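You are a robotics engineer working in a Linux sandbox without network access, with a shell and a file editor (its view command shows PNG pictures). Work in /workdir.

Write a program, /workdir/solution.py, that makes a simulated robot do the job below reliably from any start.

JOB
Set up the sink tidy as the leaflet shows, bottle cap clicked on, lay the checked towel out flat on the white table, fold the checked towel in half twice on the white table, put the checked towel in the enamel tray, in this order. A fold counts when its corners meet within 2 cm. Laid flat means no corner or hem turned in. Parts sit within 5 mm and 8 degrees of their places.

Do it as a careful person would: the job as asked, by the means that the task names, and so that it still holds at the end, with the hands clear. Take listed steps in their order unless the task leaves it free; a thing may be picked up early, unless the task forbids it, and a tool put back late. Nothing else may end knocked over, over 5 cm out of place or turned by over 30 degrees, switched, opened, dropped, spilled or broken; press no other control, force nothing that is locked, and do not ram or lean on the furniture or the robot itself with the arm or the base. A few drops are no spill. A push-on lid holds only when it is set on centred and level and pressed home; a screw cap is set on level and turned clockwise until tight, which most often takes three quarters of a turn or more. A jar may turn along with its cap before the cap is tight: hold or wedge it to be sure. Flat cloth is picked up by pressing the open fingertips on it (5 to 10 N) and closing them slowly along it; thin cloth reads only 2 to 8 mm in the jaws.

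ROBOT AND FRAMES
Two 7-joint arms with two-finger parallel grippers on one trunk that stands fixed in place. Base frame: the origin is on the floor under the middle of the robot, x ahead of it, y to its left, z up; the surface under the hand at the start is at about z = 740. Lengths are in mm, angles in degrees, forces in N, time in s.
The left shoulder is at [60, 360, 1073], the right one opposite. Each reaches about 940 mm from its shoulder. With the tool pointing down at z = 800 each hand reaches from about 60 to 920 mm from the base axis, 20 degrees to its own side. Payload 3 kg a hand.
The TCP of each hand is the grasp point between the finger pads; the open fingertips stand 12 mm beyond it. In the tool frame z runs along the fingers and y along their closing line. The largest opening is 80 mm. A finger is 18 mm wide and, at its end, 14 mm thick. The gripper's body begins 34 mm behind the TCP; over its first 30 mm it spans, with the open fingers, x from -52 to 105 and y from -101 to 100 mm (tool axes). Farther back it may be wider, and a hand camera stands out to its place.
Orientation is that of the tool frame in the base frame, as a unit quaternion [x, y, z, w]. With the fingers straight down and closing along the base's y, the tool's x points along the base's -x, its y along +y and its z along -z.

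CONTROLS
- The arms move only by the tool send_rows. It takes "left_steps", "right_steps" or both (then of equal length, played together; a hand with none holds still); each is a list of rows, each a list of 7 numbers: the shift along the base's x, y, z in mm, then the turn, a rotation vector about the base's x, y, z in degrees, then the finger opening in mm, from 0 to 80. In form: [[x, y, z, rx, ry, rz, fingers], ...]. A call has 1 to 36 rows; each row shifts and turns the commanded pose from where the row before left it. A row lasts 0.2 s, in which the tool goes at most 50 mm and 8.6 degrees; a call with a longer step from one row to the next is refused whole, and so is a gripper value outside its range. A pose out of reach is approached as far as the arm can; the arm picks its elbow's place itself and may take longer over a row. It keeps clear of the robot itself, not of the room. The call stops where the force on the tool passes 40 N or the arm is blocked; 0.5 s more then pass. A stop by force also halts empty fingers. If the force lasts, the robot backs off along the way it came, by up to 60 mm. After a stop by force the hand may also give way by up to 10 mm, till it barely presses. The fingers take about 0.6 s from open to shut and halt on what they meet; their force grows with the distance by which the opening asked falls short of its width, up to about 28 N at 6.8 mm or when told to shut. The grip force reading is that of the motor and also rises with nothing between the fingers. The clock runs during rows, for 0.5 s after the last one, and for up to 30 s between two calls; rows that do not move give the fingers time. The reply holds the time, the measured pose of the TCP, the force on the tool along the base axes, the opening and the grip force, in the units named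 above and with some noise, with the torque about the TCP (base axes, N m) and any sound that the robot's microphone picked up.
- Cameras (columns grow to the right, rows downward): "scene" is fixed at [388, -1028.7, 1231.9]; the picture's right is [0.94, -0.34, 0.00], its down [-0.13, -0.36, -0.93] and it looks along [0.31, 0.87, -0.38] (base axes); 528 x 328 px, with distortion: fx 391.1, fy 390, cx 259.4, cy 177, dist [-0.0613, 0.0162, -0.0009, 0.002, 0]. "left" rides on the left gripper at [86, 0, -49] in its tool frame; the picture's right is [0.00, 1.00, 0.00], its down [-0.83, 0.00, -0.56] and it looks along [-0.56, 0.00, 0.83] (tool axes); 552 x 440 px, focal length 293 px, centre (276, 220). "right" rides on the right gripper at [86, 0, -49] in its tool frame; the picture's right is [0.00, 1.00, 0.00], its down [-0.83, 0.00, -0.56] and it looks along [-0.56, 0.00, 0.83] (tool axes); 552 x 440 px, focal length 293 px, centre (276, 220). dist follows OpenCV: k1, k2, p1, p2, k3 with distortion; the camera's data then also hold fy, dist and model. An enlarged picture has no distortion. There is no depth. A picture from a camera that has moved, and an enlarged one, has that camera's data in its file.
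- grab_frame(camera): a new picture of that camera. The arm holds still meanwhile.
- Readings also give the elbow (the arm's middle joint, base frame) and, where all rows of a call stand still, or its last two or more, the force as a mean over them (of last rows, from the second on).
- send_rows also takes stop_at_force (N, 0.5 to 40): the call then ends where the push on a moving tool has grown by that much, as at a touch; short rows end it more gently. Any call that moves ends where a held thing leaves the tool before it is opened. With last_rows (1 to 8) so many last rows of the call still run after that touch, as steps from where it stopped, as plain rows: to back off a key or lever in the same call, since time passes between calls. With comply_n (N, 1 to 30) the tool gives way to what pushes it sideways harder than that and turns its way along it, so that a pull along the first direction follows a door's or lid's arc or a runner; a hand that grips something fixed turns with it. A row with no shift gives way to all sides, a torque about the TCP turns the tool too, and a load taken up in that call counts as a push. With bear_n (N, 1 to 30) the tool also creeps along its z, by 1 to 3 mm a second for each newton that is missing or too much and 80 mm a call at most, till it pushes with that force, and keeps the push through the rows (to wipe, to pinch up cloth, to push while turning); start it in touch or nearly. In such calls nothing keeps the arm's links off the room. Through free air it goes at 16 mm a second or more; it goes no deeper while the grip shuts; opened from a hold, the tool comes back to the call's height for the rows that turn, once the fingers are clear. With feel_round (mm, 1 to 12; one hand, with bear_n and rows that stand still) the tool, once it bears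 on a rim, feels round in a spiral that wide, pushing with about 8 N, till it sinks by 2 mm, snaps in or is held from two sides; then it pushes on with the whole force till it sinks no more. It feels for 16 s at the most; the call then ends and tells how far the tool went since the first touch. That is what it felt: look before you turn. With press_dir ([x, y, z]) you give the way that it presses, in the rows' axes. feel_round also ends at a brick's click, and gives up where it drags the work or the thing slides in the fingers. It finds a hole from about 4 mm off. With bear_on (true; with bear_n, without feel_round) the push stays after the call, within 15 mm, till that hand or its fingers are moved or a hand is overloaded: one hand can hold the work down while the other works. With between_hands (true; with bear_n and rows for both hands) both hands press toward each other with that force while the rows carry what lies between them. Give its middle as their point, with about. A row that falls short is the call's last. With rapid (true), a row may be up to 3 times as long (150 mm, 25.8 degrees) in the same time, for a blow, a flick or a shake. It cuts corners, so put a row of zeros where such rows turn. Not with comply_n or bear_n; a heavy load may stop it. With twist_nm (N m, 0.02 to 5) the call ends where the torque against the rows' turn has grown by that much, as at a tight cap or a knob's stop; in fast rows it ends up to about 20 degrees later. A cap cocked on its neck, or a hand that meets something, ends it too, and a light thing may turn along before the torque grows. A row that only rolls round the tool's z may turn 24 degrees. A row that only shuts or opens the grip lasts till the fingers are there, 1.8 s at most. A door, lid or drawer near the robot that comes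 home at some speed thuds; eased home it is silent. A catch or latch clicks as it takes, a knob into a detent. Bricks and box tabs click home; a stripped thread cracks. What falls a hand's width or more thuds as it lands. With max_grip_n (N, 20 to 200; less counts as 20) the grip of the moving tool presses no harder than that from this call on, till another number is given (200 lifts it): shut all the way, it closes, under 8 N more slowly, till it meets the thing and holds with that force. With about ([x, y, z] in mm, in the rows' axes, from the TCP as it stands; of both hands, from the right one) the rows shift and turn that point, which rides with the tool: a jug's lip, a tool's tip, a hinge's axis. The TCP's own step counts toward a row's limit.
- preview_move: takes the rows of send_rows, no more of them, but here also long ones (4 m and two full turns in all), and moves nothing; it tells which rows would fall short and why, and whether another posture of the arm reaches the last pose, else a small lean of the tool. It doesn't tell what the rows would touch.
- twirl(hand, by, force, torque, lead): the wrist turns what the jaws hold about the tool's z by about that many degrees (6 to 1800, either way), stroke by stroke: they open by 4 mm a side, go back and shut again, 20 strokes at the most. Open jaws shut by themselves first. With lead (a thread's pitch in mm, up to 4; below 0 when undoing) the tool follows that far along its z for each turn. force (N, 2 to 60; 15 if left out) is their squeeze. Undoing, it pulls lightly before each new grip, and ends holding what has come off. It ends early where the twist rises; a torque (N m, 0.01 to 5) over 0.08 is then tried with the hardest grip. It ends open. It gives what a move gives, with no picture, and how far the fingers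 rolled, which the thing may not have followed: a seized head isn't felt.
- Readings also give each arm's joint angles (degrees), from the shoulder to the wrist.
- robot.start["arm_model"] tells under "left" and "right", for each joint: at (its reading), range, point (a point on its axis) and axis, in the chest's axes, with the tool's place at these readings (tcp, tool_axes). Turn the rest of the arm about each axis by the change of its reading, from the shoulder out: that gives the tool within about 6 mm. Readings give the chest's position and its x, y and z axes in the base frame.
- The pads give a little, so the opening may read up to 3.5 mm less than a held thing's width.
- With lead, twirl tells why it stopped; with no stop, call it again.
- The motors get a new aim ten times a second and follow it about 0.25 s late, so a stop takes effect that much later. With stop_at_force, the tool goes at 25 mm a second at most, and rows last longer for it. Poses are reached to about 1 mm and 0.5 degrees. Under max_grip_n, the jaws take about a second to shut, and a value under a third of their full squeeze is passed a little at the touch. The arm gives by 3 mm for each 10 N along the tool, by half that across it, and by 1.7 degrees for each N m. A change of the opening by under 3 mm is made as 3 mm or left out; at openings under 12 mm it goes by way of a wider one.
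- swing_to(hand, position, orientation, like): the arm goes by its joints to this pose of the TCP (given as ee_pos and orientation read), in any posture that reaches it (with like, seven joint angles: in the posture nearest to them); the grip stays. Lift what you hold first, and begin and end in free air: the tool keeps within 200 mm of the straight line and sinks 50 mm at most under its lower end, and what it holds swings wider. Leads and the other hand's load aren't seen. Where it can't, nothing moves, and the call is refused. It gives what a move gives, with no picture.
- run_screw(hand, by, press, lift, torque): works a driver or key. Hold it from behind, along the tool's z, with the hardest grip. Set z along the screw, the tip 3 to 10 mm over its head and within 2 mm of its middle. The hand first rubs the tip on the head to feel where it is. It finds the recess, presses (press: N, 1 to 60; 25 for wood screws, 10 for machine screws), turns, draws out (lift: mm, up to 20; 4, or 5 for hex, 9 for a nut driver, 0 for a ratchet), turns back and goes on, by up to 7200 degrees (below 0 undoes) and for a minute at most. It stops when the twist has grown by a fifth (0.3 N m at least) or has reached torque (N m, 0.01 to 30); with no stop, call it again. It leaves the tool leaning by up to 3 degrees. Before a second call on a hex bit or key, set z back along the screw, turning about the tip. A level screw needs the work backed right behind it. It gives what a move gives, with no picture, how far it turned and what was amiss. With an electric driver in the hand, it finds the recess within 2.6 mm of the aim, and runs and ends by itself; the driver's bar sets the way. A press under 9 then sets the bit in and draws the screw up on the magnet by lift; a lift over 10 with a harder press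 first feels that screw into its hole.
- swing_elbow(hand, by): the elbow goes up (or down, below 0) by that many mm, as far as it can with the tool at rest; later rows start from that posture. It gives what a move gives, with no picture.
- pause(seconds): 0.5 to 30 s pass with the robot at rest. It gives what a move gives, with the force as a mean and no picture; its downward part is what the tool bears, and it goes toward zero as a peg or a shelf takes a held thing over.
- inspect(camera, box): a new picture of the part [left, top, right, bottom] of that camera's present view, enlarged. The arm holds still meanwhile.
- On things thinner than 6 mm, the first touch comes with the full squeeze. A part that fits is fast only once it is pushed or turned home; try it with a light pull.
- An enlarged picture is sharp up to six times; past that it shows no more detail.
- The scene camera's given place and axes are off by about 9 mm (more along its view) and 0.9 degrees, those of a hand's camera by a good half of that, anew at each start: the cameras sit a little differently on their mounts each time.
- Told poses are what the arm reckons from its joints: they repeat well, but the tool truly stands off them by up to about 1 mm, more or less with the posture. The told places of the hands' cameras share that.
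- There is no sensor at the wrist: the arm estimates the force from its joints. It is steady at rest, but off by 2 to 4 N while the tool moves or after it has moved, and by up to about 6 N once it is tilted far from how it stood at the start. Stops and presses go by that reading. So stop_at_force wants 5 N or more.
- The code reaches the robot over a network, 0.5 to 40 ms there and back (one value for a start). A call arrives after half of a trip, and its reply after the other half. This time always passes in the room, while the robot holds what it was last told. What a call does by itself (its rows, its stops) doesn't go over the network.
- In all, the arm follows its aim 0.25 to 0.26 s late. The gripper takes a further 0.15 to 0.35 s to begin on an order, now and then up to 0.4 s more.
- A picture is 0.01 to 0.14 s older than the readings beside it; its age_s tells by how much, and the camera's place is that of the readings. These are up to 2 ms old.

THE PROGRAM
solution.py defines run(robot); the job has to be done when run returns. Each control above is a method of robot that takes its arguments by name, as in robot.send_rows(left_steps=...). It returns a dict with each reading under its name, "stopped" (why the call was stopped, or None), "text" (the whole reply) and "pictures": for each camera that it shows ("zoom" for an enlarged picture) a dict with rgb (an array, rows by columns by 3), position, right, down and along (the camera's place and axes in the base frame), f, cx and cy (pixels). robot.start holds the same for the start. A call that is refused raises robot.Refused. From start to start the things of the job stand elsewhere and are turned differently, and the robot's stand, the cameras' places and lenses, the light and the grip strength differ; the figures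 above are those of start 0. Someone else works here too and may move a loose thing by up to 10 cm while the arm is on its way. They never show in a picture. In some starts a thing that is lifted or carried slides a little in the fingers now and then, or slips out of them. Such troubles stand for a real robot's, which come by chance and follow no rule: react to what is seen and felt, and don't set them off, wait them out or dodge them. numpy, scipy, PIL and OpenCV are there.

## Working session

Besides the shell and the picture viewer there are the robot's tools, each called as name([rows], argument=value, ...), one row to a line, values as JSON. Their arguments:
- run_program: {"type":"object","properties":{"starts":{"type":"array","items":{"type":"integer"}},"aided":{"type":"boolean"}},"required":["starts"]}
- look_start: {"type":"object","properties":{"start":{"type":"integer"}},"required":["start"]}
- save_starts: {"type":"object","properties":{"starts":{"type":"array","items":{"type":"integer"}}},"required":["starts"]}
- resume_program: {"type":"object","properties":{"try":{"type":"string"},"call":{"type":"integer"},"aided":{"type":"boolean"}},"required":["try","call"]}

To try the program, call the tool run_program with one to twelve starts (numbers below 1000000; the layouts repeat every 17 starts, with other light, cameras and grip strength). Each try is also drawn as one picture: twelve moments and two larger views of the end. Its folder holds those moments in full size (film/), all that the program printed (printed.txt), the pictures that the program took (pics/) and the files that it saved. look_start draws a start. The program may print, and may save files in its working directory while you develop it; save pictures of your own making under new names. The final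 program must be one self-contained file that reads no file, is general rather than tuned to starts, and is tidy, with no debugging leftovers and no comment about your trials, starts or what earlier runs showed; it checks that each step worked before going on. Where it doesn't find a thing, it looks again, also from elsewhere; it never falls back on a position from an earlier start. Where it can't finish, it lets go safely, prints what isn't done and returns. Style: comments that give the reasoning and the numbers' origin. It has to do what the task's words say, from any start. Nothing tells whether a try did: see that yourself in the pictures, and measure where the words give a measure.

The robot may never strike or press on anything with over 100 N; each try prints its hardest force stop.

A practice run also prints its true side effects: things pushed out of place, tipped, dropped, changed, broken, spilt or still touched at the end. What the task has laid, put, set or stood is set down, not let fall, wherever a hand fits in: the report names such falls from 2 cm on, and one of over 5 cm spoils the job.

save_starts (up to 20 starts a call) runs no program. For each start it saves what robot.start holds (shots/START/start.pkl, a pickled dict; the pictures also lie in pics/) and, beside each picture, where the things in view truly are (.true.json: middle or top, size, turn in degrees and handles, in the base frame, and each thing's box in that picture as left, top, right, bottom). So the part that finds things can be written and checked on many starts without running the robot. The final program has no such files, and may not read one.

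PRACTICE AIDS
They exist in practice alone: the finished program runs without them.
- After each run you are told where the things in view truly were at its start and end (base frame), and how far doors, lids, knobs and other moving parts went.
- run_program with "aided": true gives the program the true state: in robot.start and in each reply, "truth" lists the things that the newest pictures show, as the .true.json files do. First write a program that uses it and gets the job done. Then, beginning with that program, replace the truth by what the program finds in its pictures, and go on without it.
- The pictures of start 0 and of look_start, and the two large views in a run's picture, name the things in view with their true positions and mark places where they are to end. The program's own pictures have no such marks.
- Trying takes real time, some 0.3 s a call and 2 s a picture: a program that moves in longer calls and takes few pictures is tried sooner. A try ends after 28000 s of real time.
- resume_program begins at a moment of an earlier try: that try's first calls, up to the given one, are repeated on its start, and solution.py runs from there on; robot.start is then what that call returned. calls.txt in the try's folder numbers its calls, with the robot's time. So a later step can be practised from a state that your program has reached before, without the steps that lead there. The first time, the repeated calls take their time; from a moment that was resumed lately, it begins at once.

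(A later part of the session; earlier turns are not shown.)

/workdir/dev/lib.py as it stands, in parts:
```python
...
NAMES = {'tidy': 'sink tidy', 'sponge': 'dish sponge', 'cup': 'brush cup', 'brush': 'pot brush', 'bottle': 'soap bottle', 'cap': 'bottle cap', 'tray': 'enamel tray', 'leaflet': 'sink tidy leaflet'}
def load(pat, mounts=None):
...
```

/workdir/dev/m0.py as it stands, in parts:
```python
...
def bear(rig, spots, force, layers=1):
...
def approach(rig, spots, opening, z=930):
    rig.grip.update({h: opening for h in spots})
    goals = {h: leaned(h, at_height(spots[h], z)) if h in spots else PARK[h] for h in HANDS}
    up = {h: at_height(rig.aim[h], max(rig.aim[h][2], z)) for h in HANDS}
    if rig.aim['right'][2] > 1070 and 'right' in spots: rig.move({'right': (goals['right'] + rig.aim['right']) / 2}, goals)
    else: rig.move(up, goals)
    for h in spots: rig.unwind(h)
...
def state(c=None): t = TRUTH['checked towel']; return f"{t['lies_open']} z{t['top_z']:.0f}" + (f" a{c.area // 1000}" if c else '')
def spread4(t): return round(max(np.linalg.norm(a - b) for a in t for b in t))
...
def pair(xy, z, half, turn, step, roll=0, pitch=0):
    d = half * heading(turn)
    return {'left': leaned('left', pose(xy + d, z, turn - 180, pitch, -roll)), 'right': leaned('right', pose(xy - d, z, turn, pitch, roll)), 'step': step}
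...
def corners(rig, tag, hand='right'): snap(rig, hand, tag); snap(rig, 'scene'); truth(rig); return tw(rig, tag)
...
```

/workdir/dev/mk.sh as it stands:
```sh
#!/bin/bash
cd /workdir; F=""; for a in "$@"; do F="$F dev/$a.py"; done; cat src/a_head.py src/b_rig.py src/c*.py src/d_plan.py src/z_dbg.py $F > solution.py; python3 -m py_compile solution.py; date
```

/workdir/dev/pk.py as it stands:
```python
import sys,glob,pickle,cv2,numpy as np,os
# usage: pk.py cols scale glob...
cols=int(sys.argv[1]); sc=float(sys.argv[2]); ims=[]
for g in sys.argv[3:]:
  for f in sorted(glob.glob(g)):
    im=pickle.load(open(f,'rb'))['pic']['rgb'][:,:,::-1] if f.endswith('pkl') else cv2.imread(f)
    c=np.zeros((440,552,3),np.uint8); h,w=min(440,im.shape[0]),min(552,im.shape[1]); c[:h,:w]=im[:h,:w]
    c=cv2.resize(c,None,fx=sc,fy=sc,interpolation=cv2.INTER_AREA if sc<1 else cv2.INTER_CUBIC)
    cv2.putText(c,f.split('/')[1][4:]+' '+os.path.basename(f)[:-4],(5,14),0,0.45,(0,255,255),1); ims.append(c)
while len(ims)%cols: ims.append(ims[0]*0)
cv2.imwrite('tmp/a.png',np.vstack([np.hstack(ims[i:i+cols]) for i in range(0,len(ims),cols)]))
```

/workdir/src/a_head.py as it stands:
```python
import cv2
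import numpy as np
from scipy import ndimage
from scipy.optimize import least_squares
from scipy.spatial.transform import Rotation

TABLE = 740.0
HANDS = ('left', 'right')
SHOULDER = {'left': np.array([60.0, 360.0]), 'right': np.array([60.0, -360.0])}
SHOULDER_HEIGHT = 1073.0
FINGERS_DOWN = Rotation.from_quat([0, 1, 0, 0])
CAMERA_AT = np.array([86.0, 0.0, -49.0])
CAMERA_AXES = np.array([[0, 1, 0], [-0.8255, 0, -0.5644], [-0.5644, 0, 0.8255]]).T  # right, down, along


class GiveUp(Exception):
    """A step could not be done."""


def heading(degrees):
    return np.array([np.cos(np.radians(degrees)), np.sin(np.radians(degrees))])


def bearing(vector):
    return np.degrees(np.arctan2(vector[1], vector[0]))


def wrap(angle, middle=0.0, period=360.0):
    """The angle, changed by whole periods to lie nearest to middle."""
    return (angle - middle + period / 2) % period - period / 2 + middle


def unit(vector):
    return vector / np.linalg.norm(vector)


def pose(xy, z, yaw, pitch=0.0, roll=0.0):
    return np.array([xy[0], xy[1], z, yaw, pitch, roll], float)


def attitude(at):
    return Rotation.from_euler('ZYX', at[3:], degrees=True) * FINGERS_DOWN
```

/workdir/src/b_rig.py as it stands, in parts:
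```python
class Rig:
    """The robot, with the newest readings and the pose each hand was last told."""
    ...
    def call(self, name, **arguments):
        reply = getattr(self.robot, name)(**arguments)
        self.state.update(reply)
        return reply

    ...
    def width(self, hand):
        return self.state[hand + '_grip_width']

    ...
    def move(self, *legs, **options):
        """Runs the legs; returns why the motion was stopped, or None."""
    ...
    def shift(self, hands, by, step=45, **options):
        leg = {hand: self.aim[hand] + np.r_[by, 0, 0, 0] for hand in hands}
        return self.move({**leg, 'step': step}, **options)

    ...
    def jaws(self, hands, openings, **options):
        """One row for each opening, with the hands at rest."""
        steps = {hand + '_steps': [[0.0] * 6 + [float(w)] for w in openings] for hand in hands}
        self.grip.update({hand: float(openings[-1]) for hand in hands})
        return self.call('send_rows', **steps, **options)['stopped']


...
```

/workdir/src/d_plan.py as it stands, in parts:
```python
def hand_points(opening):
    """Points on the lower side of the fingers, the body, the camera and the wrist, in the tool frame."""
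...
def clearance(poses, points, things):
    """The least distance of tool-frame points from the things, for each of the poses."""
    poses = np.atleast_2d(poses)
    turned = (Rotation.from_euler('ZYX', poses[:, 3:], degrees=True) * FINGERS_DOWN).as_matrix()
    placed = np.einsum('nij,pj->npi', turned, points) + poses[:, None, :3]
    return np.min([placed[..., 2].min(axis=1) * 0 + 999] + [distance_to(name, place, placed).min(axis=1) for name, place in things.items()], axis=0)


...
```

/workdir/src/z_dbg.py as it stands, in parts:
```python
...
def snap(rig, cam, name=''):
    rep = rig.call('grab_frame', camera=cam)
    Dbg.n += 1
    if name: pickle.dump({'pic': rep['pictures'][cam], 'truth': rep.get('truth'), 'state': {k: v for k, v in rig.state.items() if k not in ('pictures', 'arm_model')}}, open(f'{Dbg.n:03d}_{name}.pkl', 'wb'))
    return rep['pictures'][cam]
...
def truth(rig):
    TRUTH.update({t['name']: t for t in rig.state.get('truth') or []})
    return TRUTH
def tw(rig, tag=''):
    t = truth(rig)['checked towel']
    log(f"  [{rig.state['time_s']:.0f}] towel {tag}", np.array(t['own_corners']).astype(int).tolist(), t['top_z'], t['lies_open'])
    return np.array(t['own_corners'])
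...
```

```bash
cd /workdir; cat > dev/n1.py <<'EOF'
def shut(rig, hands, wide, way, step=6):
    n = int(np.ceil(wide / step)); steps = [[*map(float, wide / 2 / n * way), 0, 0, 0, 0, wide * (1 - k / n)] for k in range(1, n + 1)] + [[0.0] * 7] * 3
    rig.call('send_rows', **{h + '_steps': steps for h in hands}, max_grip_n=200)
    for h in hands: rig.aim[h][:2] += wide / 2 * way; rig.grip[h] = 0
def carry(rig, t, V):
    t = t[:, :2].astype(float); r, l = t[3], t[1]; v = unit(l - r); u = np.array([v[1], -v[0]]); d = V['d']; wide = d + 20
    span = 232; half = span / 2; a = bearing(u); L = np.linalg.norm(l - r)
    m = r + (10 + half) * u
    duo = lambda s, z, step, roll=0: pair(m + s * v, z, half, a, step, roll)
    G = duo(d - wide / 2, 752, 0, V['roll']); del G['step']
    approach(rig, G, wide, 880); bear(rig, G, V['force'], 2); snap(rig, 'right', 'open')
    shut(rig, HANDS, wide, v); snap(rig, 'right', 'shut'); snap(rig, 'left', 'shutfar'); print('w', rig.width('left'), rig.width('right'), truth(rig) and tw(rig).astype(int).tolist())
    e = L - d + V['more']
    rig.move(duo(d + 15, 785, 12), duo(d + 70, 845, 20), duo(L / 2, 865, 20), duo(e - 65, 835, 20, V['lean'] / 2), duo(e - 15, 790, 15, V['lean']), duo(e, 757 + V['gap'], 8, V['lean']))
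    snap(rig, 'right', 'placed'); print('w', rig.width('left'), rig.width('right'), truth(rig) and tw(rig).astype(int).tolist())
    rig.jaws(HANDS, [V['open']] * 3); snap(rig, 'right', 'opened'); print(truth(rig) and tw(rig).astype(int).tolist())
    rig.shift(HANDS, (*(V['sweep'] * v), 3), 10); snap(rig, 'right', 'swept')
    rig.shift(HANDS, (0, 0, 150)); t = corners(rig, 'done'); print('FOLD2', spread4(t), t.astype(int).tolist(), state())
V = dict(d=32, roll=2, force=6, more=0, lean=0, gap=8, open=70, sweep=55)
def run(robot):
    rig = Rig(robot); truth(rig); t = tw(rig)
    carry(rig, t, V)
EOF
dev/mk.sh h0 m0 n1; sed -n 97,100p runs/034_start12/calls.txt
```

```text
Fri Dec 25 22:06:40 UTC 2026
97 185.3 s send_rows
98 185.3 s grab_frame
99 185.3 s grab_frame
100 192.0 s send_rows
```

resume_program(try="034_start12", call=99, aided=true)

```text
start 12: the program ran to its end; ended at 213 s after 21 calls; force stops 1, the hardest at 40 N; side effects: none; picture: runs/035_start12/film.png
truly, at the start (base frame, mm): sink tidy middle [569.0, -488.0, 756.0], turned 111.0 degrees; dish sponge middle [574.0, -193.0, 769.0], turned 39.0 degrees; brush cup middle [502.0, -340.0, 773.0], turned 87.0 degrees; pot brush middle [410.0, -201.0, 790.0], turned -48.0 degrees; soap bottle middle [622.0, -300.0, 797.0], turned -16.0 degrees; bottle cap middle [409.0, -362.0, 753.0], turned 29.0 degrees; checked towel middle [635.0, 89.0, 753.0], its own corners [[447.0, 47.0, 741.0], [748.0, -78.0, 741.0], [820.0, 126.0, 743.0], [520.0, 257.0, 741.0]], 40% lying open; white table top [725.0, 20.0, 740.0], turned 90.0 degrees; towel tray top [602.0, 428.0, 744.0], turned -72.0 degrees; enamel tray middle [602.0, 428.0, 754.0], turned -72.0 degrees
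truly, at the end (base frame, mm): sink tidy middle [569.0, -488.0, 756.0], turned 111.0 degrees; dish sponge middle [574.0, -193.0, 769.0], turned 39.0 degrees; brush cup middle [502.0, -340.0, 773.0], turned 87.0 degrees; pot brush middle [410.0, -201.0, 790.0], turned -48.0 degrees; soap bottle middle [622.0, -300.0, 797.0], turned -16.0 degrees; bottle cap middle [409.0, -362.0, 753.0], turned 29.0 degrees; checked towel middle [542.0, 168.0, 747.0], its own corners [[539.0, 25.0, 741.0], [413.0, 254.0, 741.0], [415.0, 237.0, 743.0], [413.0, 256.0, 751.0]], 28% lying open; white table top [725.0, 20.0, 740.0], turned 90.0 degrees; towel tray top [602.0, 654.0, 744.0], turned -72.0 degrees; enamel tray middle [602.0, 654.0, 754.0], turned -72.0 degrees
w 2.1 1.6 [[412, -87, 741], [416, 256, 741], [415, 239, 744], [436, -67, 752]]
w 2.1 1.6 [[536, 30, 741], [414, 254, 741], [415, 237, 743], [419, 231, 763]]
[[539, 25, 741], [413, 254, 741], [415, 237, 743], [413, 256, 751]]
FOLD2 263 [[539, 25, 741], [413, 254, 741], [415, 237, 743], [413, 256, 751]] 0.28 z784
```

```bash
cd /workdir; cat runs/035_start12/log.txt | cut -c1-200; python3 dev/pk.py 4 0.7 'runs/035_start12/*.pkl'
```

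```text
  [185] towel  [[403, -89, 741], [411, 263, 741], [412, 248, 743], [430, -99, 741]] 755.0 0.51
   bear 6 [[3.3, 6.6], [5.3, 6.5]] [749.3, 751.7]
  [200] towel  [[412, -87, 741], [416, 256, 741], [415, 239, 744], [436, -67, 752]] 767.0 0.47
  [206] towel  [[536, 30, 741], [414, 254, 741], [415, 237, 743], [419, 231, 763]] 788.0 0.26
  [209] towel  [[539, 25, 741], [413, 254, 741], [415, 237, 743], [413, 256, 751]] 784.0 0.28
  [212] towel done [[539, 25, 741], [413, 254, 741], [415, 237, 743], [413, 256, 751]] 784.0 0.28
```

View /workdir/tmp/a.png

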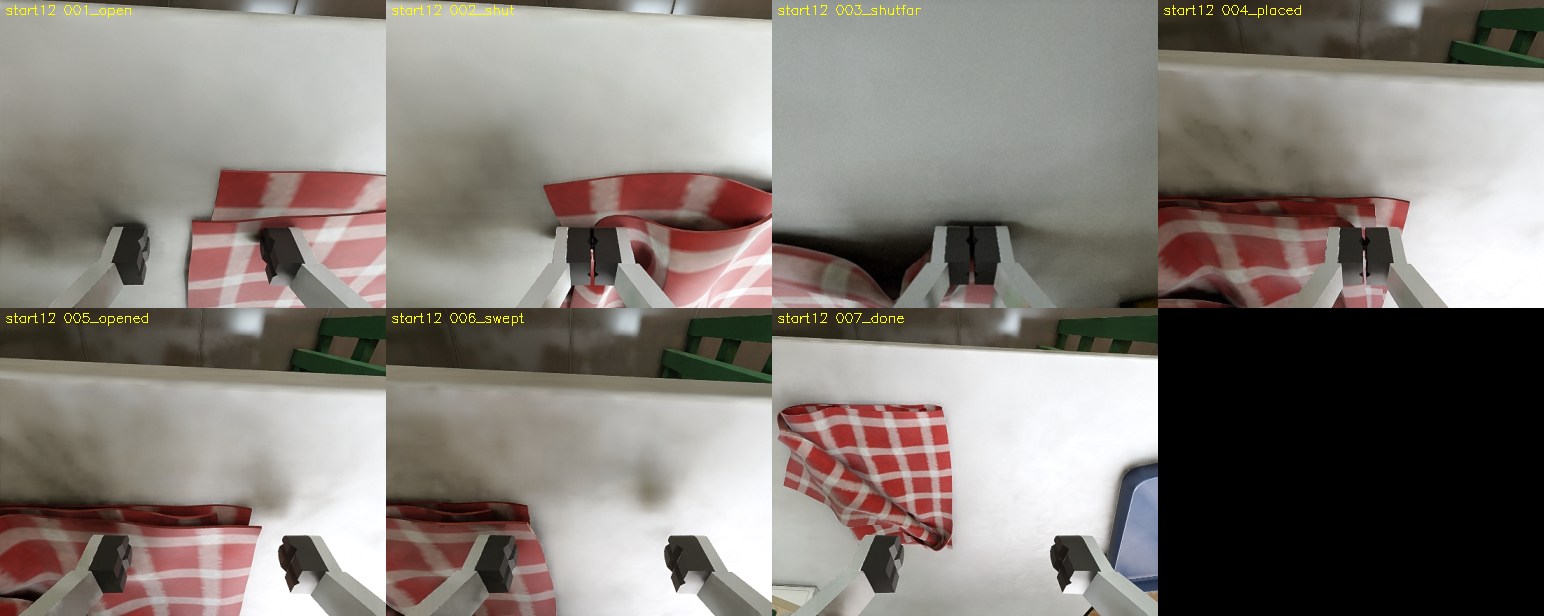

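```bash
cd /workdir; cat > dev/n2.py <<'EOF'
def shut(rig, hands, wide, way, step=6, lead=1):
    n = int(np.ceil(wide / step))
    steps = [[*map(float, wide / 2 / n * way * (k <= n)), 0, 0, 0, 0, float(np.clip(wide * (1 - (k - lead) / n), 0, wide))] for k in range(1, n + lead + 4)]
    rig.call('send_rows', **{h + '_steps': steps for h in hands}, max_grip_n=200)
    for h in hands: rig.aim[h][:2] += wide / 2 * way; rig.grip[h] = 0
def T(rig): truth(rig); return tw(rig).astype(int)
def run(robot):
    rig = Rig(robot); t = T(rig); h = 'right'
    for k, (end, d, out, roll, force) in enumerate([(-1, 40, -6, 3, 15), (-1, 40, -6, 5, 10), (-1, 45, 15, 0, 10), (-1, 55, 15, 0, 10), (1, 25, -2, 1.5, 10)]):
        top, low = (3, 0) if end < 0 else (2, 1); v = np.array([0., -end]); wide = d - out
        p = np.array([max(t[top, 0], t[low, 0]) + 10., t[top, 1]]) + (d + out) / 2 * v
        G = {h: pose(p, 752, 0, 0, -end * roll)}
        if k == 0: approach(rig, G, wide, 880)
        rig.grip[h] = wide; bear(rig, G, force, 2); snap(rig, h, f'{k}open')
        shut(rig, [h], wide, v); snap(rig, h, f'{k}shut'); a = T(rig); w = rig.width(h)
        rig.shift([h], (0, 12 * -end, 40), 12); snap(rig, h, f'{k}up'); b = T(rig)
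        print(k, 'before', t[[top, low]].tolist(), 'shut', w, a[[top, low]].tolist(), 'up', rig.width(h), b[[top, low]].tolist(), 'other', (a - t)[[5 - top, 1 - low], 1])
        rig.shift([h], (0, 12 * end, -30), 12); rig.jaws([h], [70] * 3); rig.shift([h], (0, 0, 50)); snap(rig, h, f'{k}free'); t = T(rig)
EOF
dev/mk.sh h0 m0 n2
```

```text
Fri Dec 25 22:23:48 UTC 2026
```

resume_program(try="034_start12", call=99, aided=true)

```text
start 12: the program ran to its end; ended at 267 s after 72 calls; force stops 0; side effects: none; picture: runs/036_start12/film.png
truly, at the start (base frame, mm): sink tidy middle [569.0, -488.0, 756.0], turned 111.0 degrees; dish sponge middle [574.0, -193.0, 769.0], turned 39.0 degrees; brush cup middle [502.0, -340.0, 773.0], turned 87.0 degrees; pot brush middle [410.0, -201.0, 790.0], turned -48.0 degrees; soap bottle middle [622.0, -300.0, 797.0], turned -16.0 degrees; bottle cap middle [409.0, -362.0, 753.0], turned 29.0 degrees; checked towel middle [635.0, 89.0, 753.0], its own corners [[447.0, 47.0, 741.0], [748.0, -78.0, 741.0], [820.0, 126.0, 743.0], [520.0, 257.0, 741.0]], 40% lying open; white table top [725.0, 20.0, 740.0], turned 90.0 degrees; towel tray top [602.0, 428.0, 744.0], turned -72.0 degrees; enamel tray middle [602.0, 428.0, 754.0], turned -72.0 degrees
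truly, at the end (base frame, mm): sink tidy middle [569.0, -488.0, 756.0], turned 111.0 degrees; dish sponge middle [574.0, -193.0, 769.0], turned 39.0 degrees; brush cup middle [502.0, -340.0, 773.0], turned 87.0 degrees; pot brush middle [410.0, -201.0, 790.0], turned -48.0 degrees; soap bottle middle [622.0, -300.0, 797.0], turned -16.0 degrees; bottle cap middle [409.0, -362.0, 753.0], turned 29.0 degrees; checked towel middle [527.0, 104.0, 744.0], its own corners [[375.0, -5.0, 741.0], [427.0, 280.0, 741.0], [443.0, 228.0, 751.0], [394.0, -15.0, 742.0]], 46% lying open; white table top [725.0, 20.0, 740.0], turned 90.0 degrees; towel tray top [602.0, 654.0, 744.0], turned -72.0 degrees; enamel tray middle [602.0, 654.0, 754.0], turned -72.0 degrees
0 before [[430, -99, 741], [403, -89, 741]] shut 2.4 [[433, -59, 743], [411, -75, 743]] up 2.4 [[431, -47, 777], [402, -83, 741]] other [-1  0]
1 before [[429, -78, 743], [401, -83, 741]] shut 2.4 [[429, -38, 743], [406, -50, 741]] up 2.4 [[428, -25, 780], [400, -49, 741]] other [0 0]
2 before [[418, -64, 741], [398, -49, 741]] shut 2.3 [[419, -40, 741], [404, -18, 741]] up 1.9 [[412, -41, 770], [402, -8, 774]] other [1 0]
3 before [[405, -42, 743], [388, -27, 741]] shut 0.0 [[406, -20, 743], [387, -25, 741]] up 0.0 [[405, -37, 741], [384, -29, 741]] other [0 0]
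4 before [[425, 267, 743], [425, 282, 741]] shut 2.2 [[434, 245, 742], [423, 272, 741]] up 2.2 [[434, 230, 776], [428, 280, 741]] other [-1 -1]
```

```bash
cd /workdir; grep bear runs/036_start12/log.txt | cut -c1-200; python3 dev/pk.py 4 0.6 'runs/036_start12/*.pkl'
```

```text
   bear 4 [[8.2], [13.7]] [749.2]
   bear 3 [[3.7], [8.9]] [751.8]
   bear 4 [[7.0], [9.5]] [750.7]
   bear 4 [[7.4], [8.6]] [752.2]
   bear 6 [[7.5], [8.9]] [754.3]
```

View /workdir/tmp/a.png

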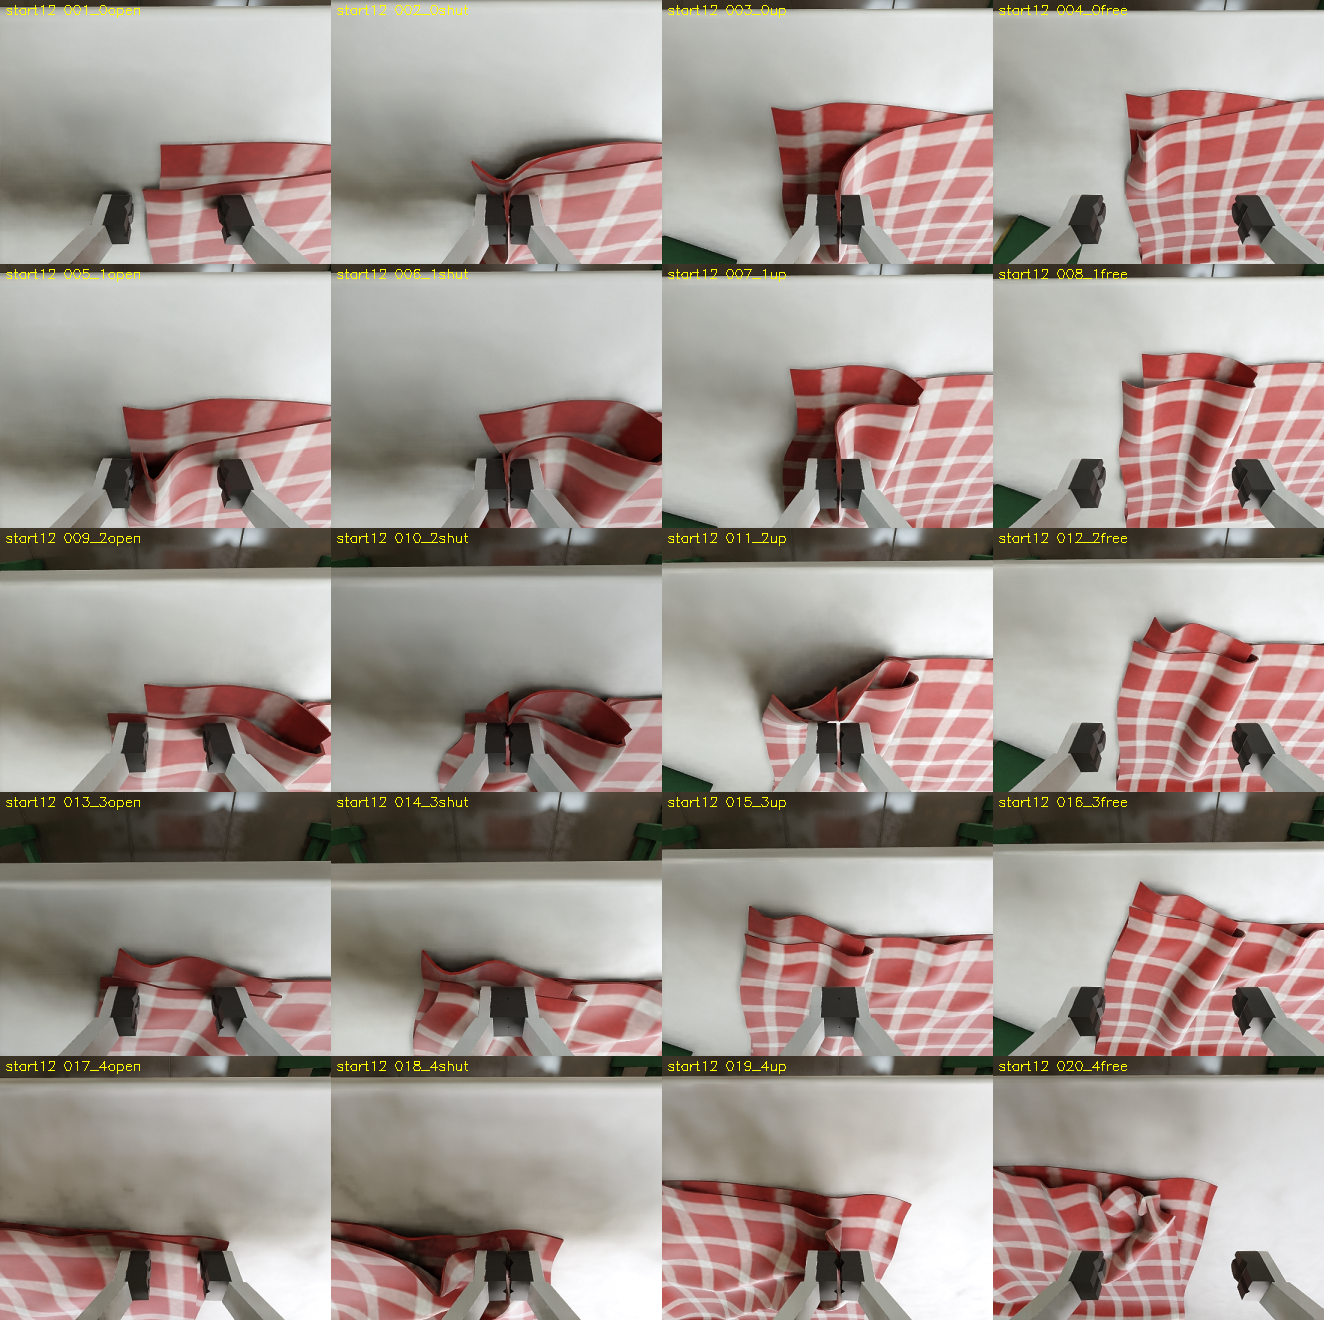

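```bash
cd /workdir; cat > dev/n1.py <<'EOF'
def shut(rig, hands, wide, way, step=6, lead=1):
    n = int(np.ceil(wide / step))
    steps = [[*map(float, wide / 2 / n * way * (k <= n)), 0, 0, 0, 0, float(np.clip(wide * (1 - (k - lead) / n), 0, wide))] for k in range(1, n + lead + 4)]
    rig.call('send_rows', **{h + '_steps': steps for h in hands}, max_grip_n=200)
    for h in hands: rig.aim[h][:2] += wide / 2 * way; rig.grip[h] = 0
def T(rig): truth(rig); return tw(rig).astype(int).tolist()
def carry(rig, t, V):
    t = t[:, :2].astype(float); d = V['d']; wide = V['wide']
    r, l = (t[3], t[1]) if V['end'] < 0 else (t[2], t[0]); v = unit(l - r); u = np.array([v[1], -v[0]]) * -V['end']
    if V['end'] > 0: v = unit(t[0] - t[1]); u = np.array([-v[1], v[0]]); l = t[3]
    span = 232; half = span / 2; a = bearing(u); L = (l - r) @ v
    m = r + (10 + half) * u
    duo = lambda s, z, step, roll=0: pair(m + s * v, z, half, a, step, roll * -V['end'])
    G = duo(d - wide / 2, 752, 0, V['roll']); del G['step']
    approach(rig, G, wide, 880); bear(rig, G, V['force'], 2); snap(rig, 'right', 'open')
    shut(rig, HANDS, wide, v); snap(rig, 'right', 'shut'); snap(rig, 'left', 'shutfar'); print('w', rig.width('left'), rig.width('right'), T(rig))
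    e = L - d + V['more']
    rig.move(duo(d + 15, 785, 12), duo(d + 60, 835, 20), duo(L / 2, 850, 20), duo(e - 55, 825, 20, V['lean'] / 2), duo(e - 15, 790, 15, V['lean']), duo(e, 757 + V['gap'], 8, V['lean']))
    snap(rig, 'right', 'placed'); print('w', rig.width('left'), rig.width('right'), T(rig))
    rig.jaws(HANDS, [V['open']] * 3); snap(rig, 'right', 'opened'); print(T(rig))
    rig.shift(HANDS, (*(V['sweep'] * v), 3), 10); snap(rig, 'right', 'swept')
    rig.shift(HANDS, (0, 0, 150)); snap(rig, 'right', 'done'); t = np.array(T(rig)); print('FOLD2', spread4(t), t.tolist(), state())
V = dict(end=-1, d=60, wide=44, roll=0, force=12, more=7, lean=0, gap=8, open=70, sweep=75)
def run(robot):
    rig = Rig(robot); truth(rig); t = tw(rig)
    carry(rig, t, V)
EOF
dev/mk.sh h0 m0 n1
```

```text
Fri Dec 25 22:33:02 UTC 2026
```

resume_program(try="034_start12", call=99, aided=true)

```text
start 12: the program ran to its end; ended at 216 s after 21 calls; force stops 0; side effects: none; picture: runs/037_start12/film.png
truly, at the start (base frame, mm): sink tidy middle [569.0, -488.0, 756.0], turned 111.0 degrees; dish sponge middle [574.0, -193.0, 769.0], turned 39.0 degrees; brush cup middle [502.0, -340.0, 773.0], turned 87.0 degrees; pot brush middle [410.0, -201.0, 790.0], turned -48.0 degrees; soap bottle middle [622.0, -300.0, 797.0], turned -16.0 degrees; bottle cap middle [409.0, -362.0, 753.0], turned 29.0 degrees; checked towel middle [635.0, 89.0, 753.0], its own corners [[447.0, 47.0, 741.0], [748.0, -78.0, 741.0], [820.0, 126.0, 743.0], [520.0, 257.0, 741.0]], 40% lying open; white table top [725.0, 20.0, 740.0], turned 90.0 degrees; towel tray top [602.0, 428.0, 744.0], turned -72.0 degrees; enamel tray middle [602.0, 428.0, 754.0], turned -72.0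 degrees
truly, at the end (base frame, mm): sink tidy middle [569.0, -488.0, 756.0], turned 111.0 degrees; dish sponge middle [574.0, -193.0, 769.0], turned 39.0 degrees; brush cup middle [502.0, -340.0, 773.0], turned 87.0 degrees; pot brush middle [410.0, -201.0, 790.0], turned -48.0 degrees; soap bottle middle [622.0, -300.0, 797.0], turned -16.0 degrees; bottle cap middle [409.0, -362.0, 753.0], turned 29.0 degrees; checked towel middle [530.0, 191.0, 748.0], its own corners [[396.0, 250.0, 765.0], [417.0, 273.0, 741.0], [419.0, 259.0, 743.0], [418.0, 237.0, 772.0]], 24% lying open; white table top [725.0, 20.0, 740.0], turned 90.0 degrees; towel tray top [602.0, 654.0, 744.0], turned -72.0 degrees; enamel tray middle [602.0, 654.0, 754.0], turned -72.0 degrees
w 1.6 3.3 [[409, -50, 745], [415, 263, 741], [416, 248, 743], [430, -56, 741]]
w 1.6 3.2 [[394, 199, 756], [416, 273, 741], [418, 258, 748], [416, 192, 748]]
[[401, 185, 757], [417, 273, 741], [419, 258, 747], [424, 177, 749]]
FOLD2 48 [[396, 250, 765], [417, 273, 741], [419, 259, 743], [418, 237, 772]] 0.24 z776
```

```bash
cd /workdir; grep -E "bear|STOP|SHORT" runs/037_start12/log.txt | cut -c1-200; python3 dev/pk.py 4 0.65 'runs/037_start12/*.pkl'
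```

```text
   bear 6 [[8.6, 12.7], [10.4, 12.6]] [753.5, 749.8]
```

View /workdir/tmp/a.png

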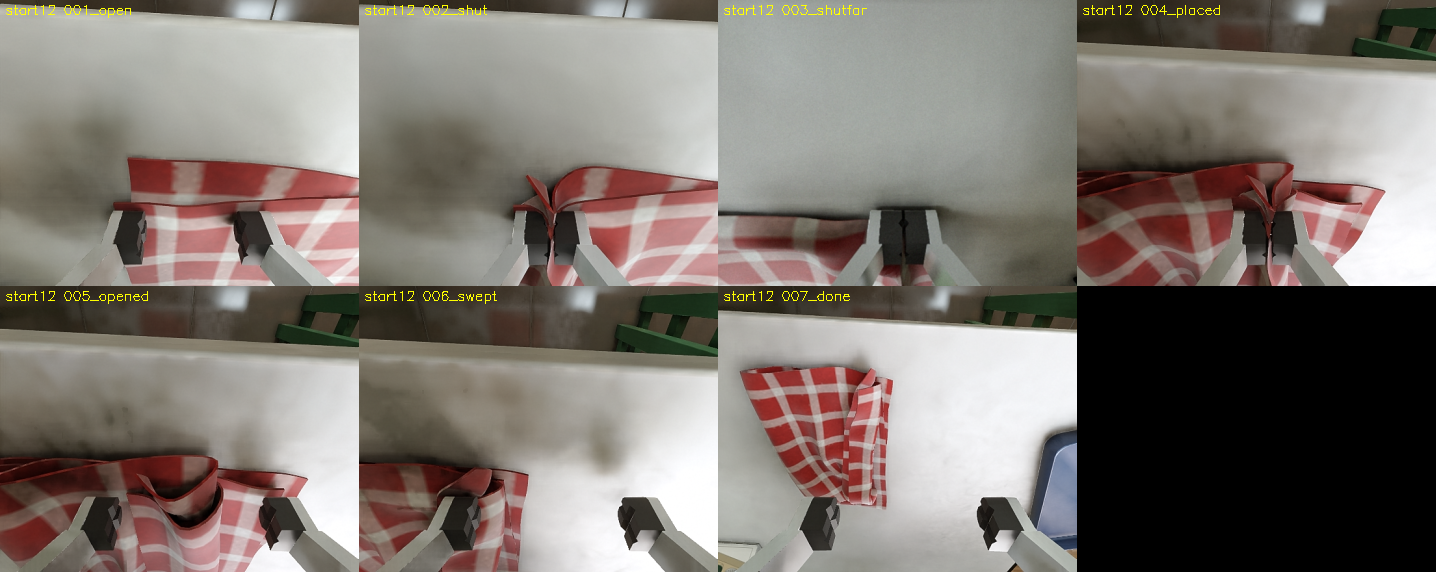

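```bash
cd /workdir; python3 - <<'EOF'
s=open('dev/n1.py').read()
a=s.index("    rig.move(duo(d + 15"); b=s.index("    snap(rig, 'right', 'placed')")
s=s[:a]+"""    R = (e - d) / 2; low = 5 + V['gap']
    rig.move(*[duo(d + R - R * np.cos(k), 752 + low * k / np.pi + V['arc'] * R * np.sin(k), 20, V['lean'] * k / np.pi) for k in np.linspace(0, np.pi, 25)[1:]])
"""+s[b:]
s=s.replace("span = 232","span = 222")
s=s.replace("V = dict(end=-1, d=60, wide=44, roll=0, force=12, more=7, lean=0, gap=8, open=70, sweep=75)","V = dict(end=-1, d=48, wide=32, roll=0, force=12, more=5, lean=0, gap=6, open=60, sweep=105, arc=0.92)")
open('dev/n1.py','w').write(s)
EOF
dev/mk.sh h0 m0 n1
```

```text
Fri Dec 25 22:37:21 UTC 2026
```

resume_program(try="034_start12", call=99, aided=true)

```text
start 12: the program ran to its end; ended at 207 s after 21 calls; force stops 0; side effects: none; picture: runs/038_start12/film.png
truly, at the start (base frame, mm): sink tidy middle [569.0, -488.0, 756.0], turned 111.0 degrees; dish sponge middle [574.0, -193.0, 769.0], turned 39.0 degrees; brush cup middle [502.0, -340.0, 773.0], turned 87.0 degrees; pot brush middle [410.0, -201.0, 790.0], turned -48.0 degrees; soap bottle middle [622.0, -300.0, 797.0], turned -16.0 degrees; bottle cap middle [409.0, -362.0, 753.0], turned 29.0 degrees; checked towel middle [635.0, 89.0, 753.0], its own corners [[447.0, 47.0, 741.0], [748.0, -78.0, 741.0], [820.0, 126.0, 743.0], [520.0, 257.0, 741.0]], 40% lying open; white table top [725.0, 20.0, 740.0], turned 90.0 degrees; towel tray top [602.0, 428.0, 744.0], turned -72.0 degrees; enamel tray middle [602.0, 428.0, 754.0], turned -72.0 degrees
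truly, at the end (base frame, mm): sink tidy middle [569.0, -488.0, 756.0], turned 111.0 degrees; dish sponge middle [574.0, -193.0, 769.0], turned 39.0 degrees; brush cup middle [502.0, -340.0, 773.0], turned 87.0 degrees; pot brush middle [410.0, -201.0, 790.0], turned -48.0 degrees; soap bottle middle [622.0, -300.0, 797.0], turned -16.0 degrees; bottle cap middle [409.0, -362.0, 753.0], turned 29.0 degrees; checked towel middle [541.0, 81.0, 742.0], its own corners [[413.0, -90.0, 741.0], [421.0, 262.0, 741.0], [422.0, 245.0, 744.0], [444.0, -100.0, 741.0]], 50% lying open; white table top [725.0, 20.0, 740.0], turned 90.0 degrees; towel tray top [602.0, 654.0, 744.0], turned -72.0 degrees; sink tidy leaflet middle [918.0, -249.0, 873.0], turned -93.0 degrees
w 1.5 0.0 [[408, -77, 741], [421, 262, 741], [422, 245, 744], [433, -77, 742]]
w 1.5 0.0 [[413, -90, 741], [421, 262, 741], [422, 245, 744], [444, -99, 741]]
[[413, -90, 741], [421, 262, 741], [422, 245, 744], [444, -100, 741]]
FOLD2 363 [[413, -90, 741], [421, 262, 741], [422, 245, 744], [444, -100, 741]] 0.5 z764
```

```bash
cd /workdir; grep -E "bear|STOP|SHORT" runs/038_start12/log.txt | cut -c1-200; python3 dev/pk.py 4 0.65 'runs/038_start12/*.pkl'
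```

```text
   bear 6 [[9.1, 12.4], [11.1, 12.4]] [753.5, 749.9]
   STOP stopped in row 3 (right hand): the held thing left the tool; the commanded pose is now the [[659.0, -32.0, 783.0, -177.0, -0.0, -0.0], [438.0, -44.0, 790.0, 3.0, -0.0, 0.0]]
```

View /workdir/tmp/a.png

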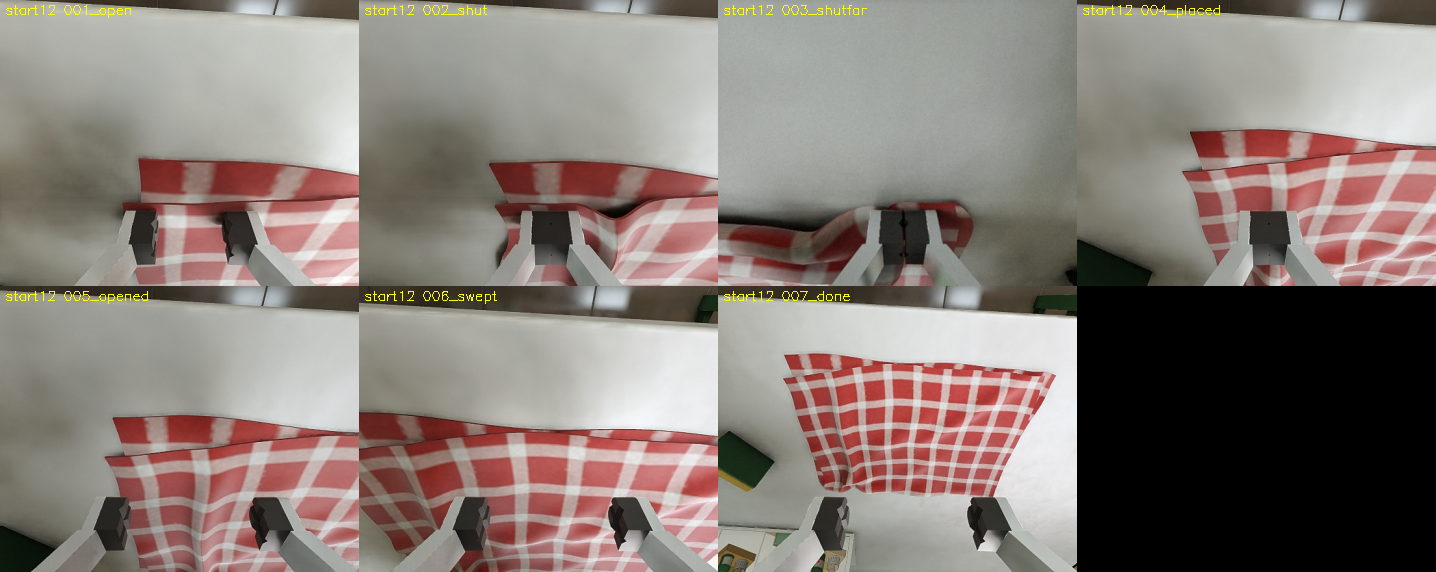

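```bash
cd /workdir; sed -i 's/^V = dict.*/V = dict(end=-1, d=61, wide=46, roll=0, force=12, more=5, lean=0, gap=6, open=60, sweep=125, arc=0.92)/' dev/n1.py; dev/mk.sh h0 m0 n1
```

```text
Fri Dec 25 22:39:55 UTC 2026
```

resume_program(try="034_start12", call=99, aided=true)

```text
start 12: the program ran to its end; ended at 219 s after 20 calls; force stops 0; side effects: none; picture: runs/039_start12/film.png
truly, at the start (base frame, mm): sink tidy middle [569.0, -488.0, 756.0], turned 111.0 degrees; dish sponge middle [574.0, -193.0, 769.0], turned 39.0 degrees; brush cup middle [502.0, -340.0, 773.0], turned 87.0 degrees; pot brush middle [410.0, -201.0, 790.0], turned -48.0 degrees; soap bottle middle [622.0, -300.0, 797.0], turned -16.0 degrees; bottle cap middle [409.0, -362.0, 753.0], turned 29.0 degrees; checked towel middle [635.0, 89.0, 753.0], its own corners [[447.0, 47.0, 741.0], [748.0, -78.0, 741.0], [820.0, 126.0, 743.0], [520.0, 257.0, 741.0]], 40% lying open; white table top [725.0, 20.0, 740.0], turned 90.0 degrees; towel tray top [602.0, 428.0, 744.0], turned -72.0 degrees; enamel tray middle [602.0, 428.0, 754.0], turned -72.0 degrees
truly, at the end (base frame, mm): sink tidy middle [569.0, -488.0, 756.0], turned 111.0 degrees; dish sponge middle [574.0, -193.0, 769.0], turned 39.0 degrees; brush cup middle [502.0, -340.0, 773.0], turned 87.0 degrees; pot brush middle [410.0, -201.0, 790.0], turned -48.0 degrees; soap bottle middle [622.0, -300.0, 797.0], turned -16.0 degrees; bottle cap middle [409.0, -362.0, 753.0], turned 29.0 degrees; checked towel middle [540.0, 234.0, 747.0], its own corners [[391.0, 236.0, 768.0], [401.0, 251.0, 741.0], [410.0, 239.0, 743.0], [417.0, 220.0, 769.0]], 24% lying open; white table top [725.0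, 20.0, 740.0], turned 90.0 degrees; towel tray top [602.0, 654.0, 744.0], turned -72.0 degrees; enamel tray middle [602.0, 654.0, 754.0], turned -72.0 degrees
w 2.1 5.0 [[415, -55, 745], [415, 261, 741], [417, 246, 743], [431, -56, 741]]
w 2.1 4.8 [[401, 191, 754], [415, 260, 741], [418, 245, 744], [418, 189, 750]]
[[400, 188, 765], [415, 260, 741], [418, 246, 743], [424, 181, 748]]
FOLD2 45 [[391, 236, 768], [401, 251, 741], [410, 239, 743], [417, 220, 769]] 0.24 z774
```

```bash
cd /workdir; grep -E "bear|STOP|SHORT" runs/039_start12/log.txt | cut -c1-200; python3 dev/pk.py 4 0.65 'runs/039_start12/*.pkl'
```

```text
   bear 5 [[8.0, 9.8], [9.8, 9.8]] [754.1, 750.2]
```

View /workdir/tmp/a.png

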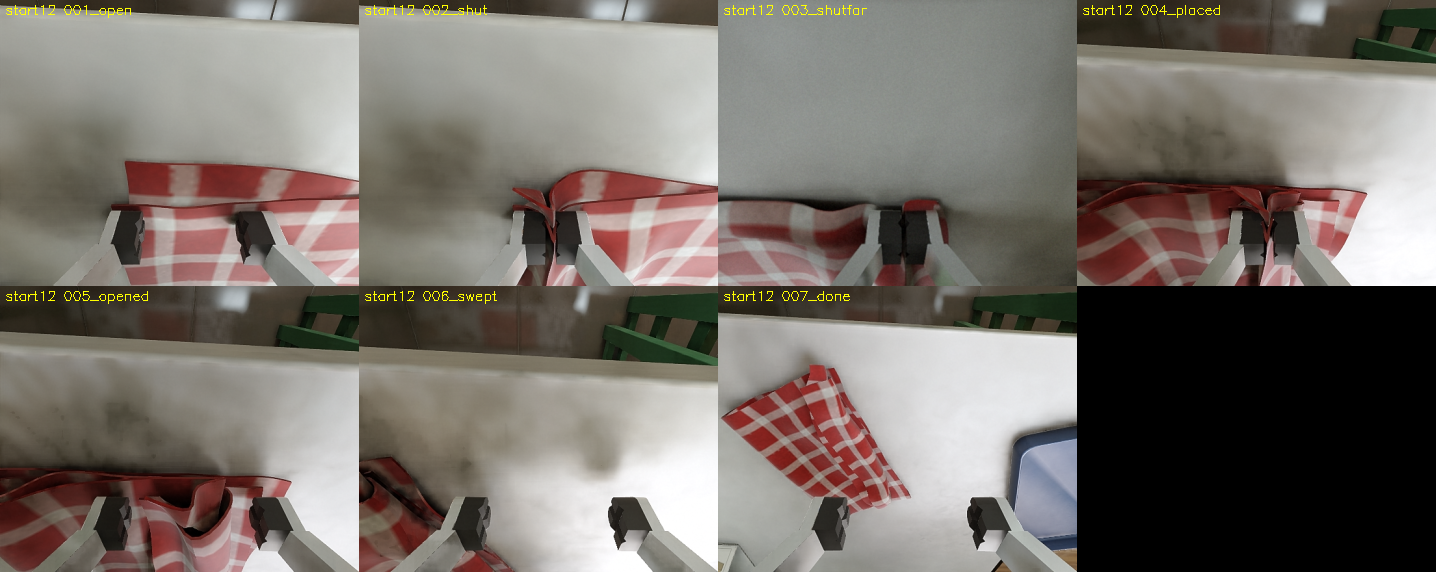

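```bash
cd /workdir; cat > dev/lay2.py <<'EOF'
exec(open('/workdir/dev/lib.py').read())
exec(open('/workdir/src/b_rig.py').read()); exec(open('/workdir/src/d_plan.py').read())
import json
SEAT = {'sponge': (0, 36, 6), 'cup': (-39, -16, 6), 'brush': (-39, -16, 10), 'bottle': (39, -16, 6), 'cap': (39, -16, 106)}
L={}
for run in sorted(glob.glob('runs/017_*')+glob.glob('runs/019_*')):
    s=int(run.split('start')[1])%17
    if s in L: continue
    T={}; tr={}
    for f in sorted(glob.glob(run+'/*.pkl'))[:12]:
        d=pickle.load(open(f,'rb'))
        for t in d['truth'] or []: tr.setdefault(t['name'],t)
    for k,n in NAMES.items():
        t=tr.get(n)
        if t:
            p=np.array([*t['centre'][:2],t['foot_top_z'][0],t['yaw'],0,0],float)
            if k=='leaflet': p[:2]-=96*heading(p[3]+90)
            T[k]=p
    L[s]=dict(T=T,F=tr['white table']['top'][0]-365,towel=np.array(tr['checked towel']['own_corners']),table=tr['white table']['top'])
pickle.dump(L,open('tmp/layouts.pkl','wb'))
for s in sorted(L):
    T=L[s]['T']; F=L[s]['F']; t=T['tidy']; th={'tidy':t}
    for k,(x,y,z) in SEAT.items(): th[k]=np.r_[t[:2]+x*heading(t[3])+y*heading(t[3]+90),TABLE+z,t[3],0,0]
    if 'leaflet' in T: th['leaflet']=T['leaflet']
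    def ymin(xs,yaw,pitch=0,z=765,op=60):
        return next(y for y in range(-400,300,5) if all(clearance(np.array([pose((x,yy),z,yaw,pitch) for x in xs for yy in (y,y+30,y+60,y+120,y+200)]),hand_points(op),th)>12))
    near=max(F+25,380); c=L[s]['towel']; u=unit(c[1,:2]-c[0,:2]); a=bearing(u); p=c[1,:2]-26*u+10*heading(a+90)
    left=max((t[:2]+i*78*heading(t[3])+j*55*heading(t[3]+90))[1] for i in (-1,1) for j in (-1,1))
    print(s,'F',int(F),'tidy',t[[0,1,3]].astype(int),'left',int(left),'leaf',T['leaflet'][:2].astype(int) if 'leaflet' in T else None,'tray',T['tray'][[0,1,3]].astype(int),
      'ymin spread',ymin(np.linspace(near+100,near+360,5),90),'fold1',ymin(np.linspace(F+150,F+220,3),90),'-90:',ymin(np.linspace(near+100,near+360,5),-90),
      'c1',c[1,:2].astype(int),'clear',int(clearance(pose(p,750,a+90),hand_points(40),th)[0]),'c2',c[2,:2].astype(int))
EOF
python3 dev/lay2.py; grep -n "" runs/032_start7/calls.txt | awk '$2>200 && $2<225' | head -20; cat runs/032_start7/log.txt | grep towel | cut -c1-150
```

```text
0 F 310 tidy [ 501 -283  154] left -199 leaf [ 769 -264] tray [580 492 -73] ymin spread 0 fold1 -105 -90: 20 c1 [729  38] clear 33 c2 [683 244]
1 F 410 tidy [ 646 -353  104] left -264 leaf [ 901 -205] tray [650 488 -78] ymin spread -165 fold1 -165 -90: -220 c1 [832  25] clear 0 c2 [812 240]
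2 F 410 tidy [ 609 -203   89] left -124 leaf [ 860 -187] tray [747 500 -79] ymin spread 75 fold1 -20 -90: 90 c1 [771 -95] clear 20 c2 [839 110]
3 F 410 tidy [ 547 -189 -180] left -134 leaf [ 908 -302] tray [685 376 -90] ymin spread -25 fold1 -25 -90: -80 c1 [868 -70] clear -1 c2 [861 141]
4 F 410 tidy [ 568 -382  -89] left -303 leaf [ 917 -197] tray [621 330 -92] ymin spread -195 fold1 -200 -90: -260 c1 [791 -97] clear 70 c2 [768 119]
5 F 310 tidy [ 578 -408 -125] left -312 leaf [ 773 -270] tray [567 452 -97] ymin spread -5 fold1 -250 -90: 10 c1 [702 -34] clear 10 c2 [747 177]
6 F 260 tidy [ 513 -355   58] left -259 leaf [ 746 -191] tray [478 461 -69] ymin spread 140 fold1 -175 -90: 95 c1 [667  41] clear 4 c2 [658 255]
7 F 360 tidy [ 502 -379  -31] left -291 leaf [ 852 -315] tray [568 336 -77] ymin spread -200 fold1 -195 -90: -260 c1 [ 715 -116] clear 92 c2 [758  95]
8 F 410 tidy [ 617 -421  -65] left -327 leaf [ 854 -210] tray [ 657  356 -101] ymin spread 55 fold1 -245 -90: 70 c1 [785 -46] clear -5 c2 [815 166]
9 F 310 tidy [ 607 -199   22] left -118 leaf [ 796 -334] tray [630 354 -98] ymin spread -20 fold1 -50 -90: -45 c1 [ 664 -111] clear -8 c2 [754  87]
10 F 460 tidy [ 581 -275   75] left -185 leaf [ 974 -184] tray [690 390 -78] ymin spread -95 fold1 -95 -90: -150 c1 [852 -75] clear 65 c2 [831 138]
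11 F 360 tidy [ 556 -380  -90] left -302 leaf [ 804 -342] tray [669 431 -73] ymin spread -75 fold1 -195 -90: -60 c1 [805 -85] clear -1 c2 [780 127]
12 F 360 tidy [ 569 -488  111] left -395 leaf [ 820 -242] tray [602 428 -72] ymin spread -20 fold1 -300 -90: -15 c1 [748 -78] clear 13 c2 [820 126]
13 F 260 tidy [ 422 -391  -86] left -309 leaf [ 724 -252] tray [564 404 -69] ymin spread 0 fold1 -205 -90: 15 c1 [668 -71] clear 21 c2 [711 141]
14 F 360 tidy [ 651 -427   88] left -347 leaf [ 876 -314] tray [629 381 -83] ymin spread -245 fold1 -265 -90: -295 c1 [823 -58] clear 39 c2 [753 145]
15 F 360 tidy [ 461 -420  -55] left -324 leaf [ 867 -165] tray [685 453 -88] ymin spread -245 fold1 -250 -90: -300 c1 [784  72] clear 27 c2 [708 272]
16 F 310 tidy [ 671 -328  -47] left -233 leaf [ 814 -220] tray [ 510  395 -101] ymin spread 40 fold1 -235 -90: 45 c1 [709  12] clear 45 c2 [646 216]
103:103 200.3 s send_rows
104:104 201.7 s send_rows
105:105 202.8 s send_rows
106:106 204.3 s send_rows
107:107 206.3 s send_rows
108:108 209.8 s send_rows
109:109 209.8 s grab_frame
110:110 216.0 s send_rows
111:111 220.7 s send_rows
112:112 222.4 s send_rows
113:113 223.9 s send_rows
114:114 224.8 s send_rows
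  [44] towel pleated [[400, -35, 741], [715, -116, 741], [758, 95, 746], [442, 183, 741]] 780.0 0.39
  [103] towel pass [[454, -82, 741], [807, -69, 741], [819, 415, 741], [468, 436, 741]] 756.0 0.97
  [131] towel near [[345, -80, 688], [651, -79, 741], [664, 429, 741], [337, 434, 705]] 747.0 0.91
  [167] towel far [[389, -78, 741], [743, -82, 741], [756, 434, 741], [404, 435, 741]] 744.0 1.0
  [210] towel fold1 [[424, -95, 743], [422, -90, 741], [418, 428, 741], [415, 422, 742]] 757.0 0.52
  [244] towel hang2 [[329, -56, 785], [319, -40, 779], [311, -2, 758], [312, -15, 780]] 1033.0 0.06
  [269] towel fold2 [[428, -57, 741], [423, -47, 743], [398, -4, 741], [415, -16, 742]] 760.0 0.28
  [318] towel hang3 [[420, 194, 842], [407, 212, 839], [389, 236, 821], [390, 224, 846]] 1067.0 0.06
  [334] towel loaded [[513, 212, 745], [508, 224, 747], [479, 251, 746], [501, 244, 748]] 776.0 0.28
```

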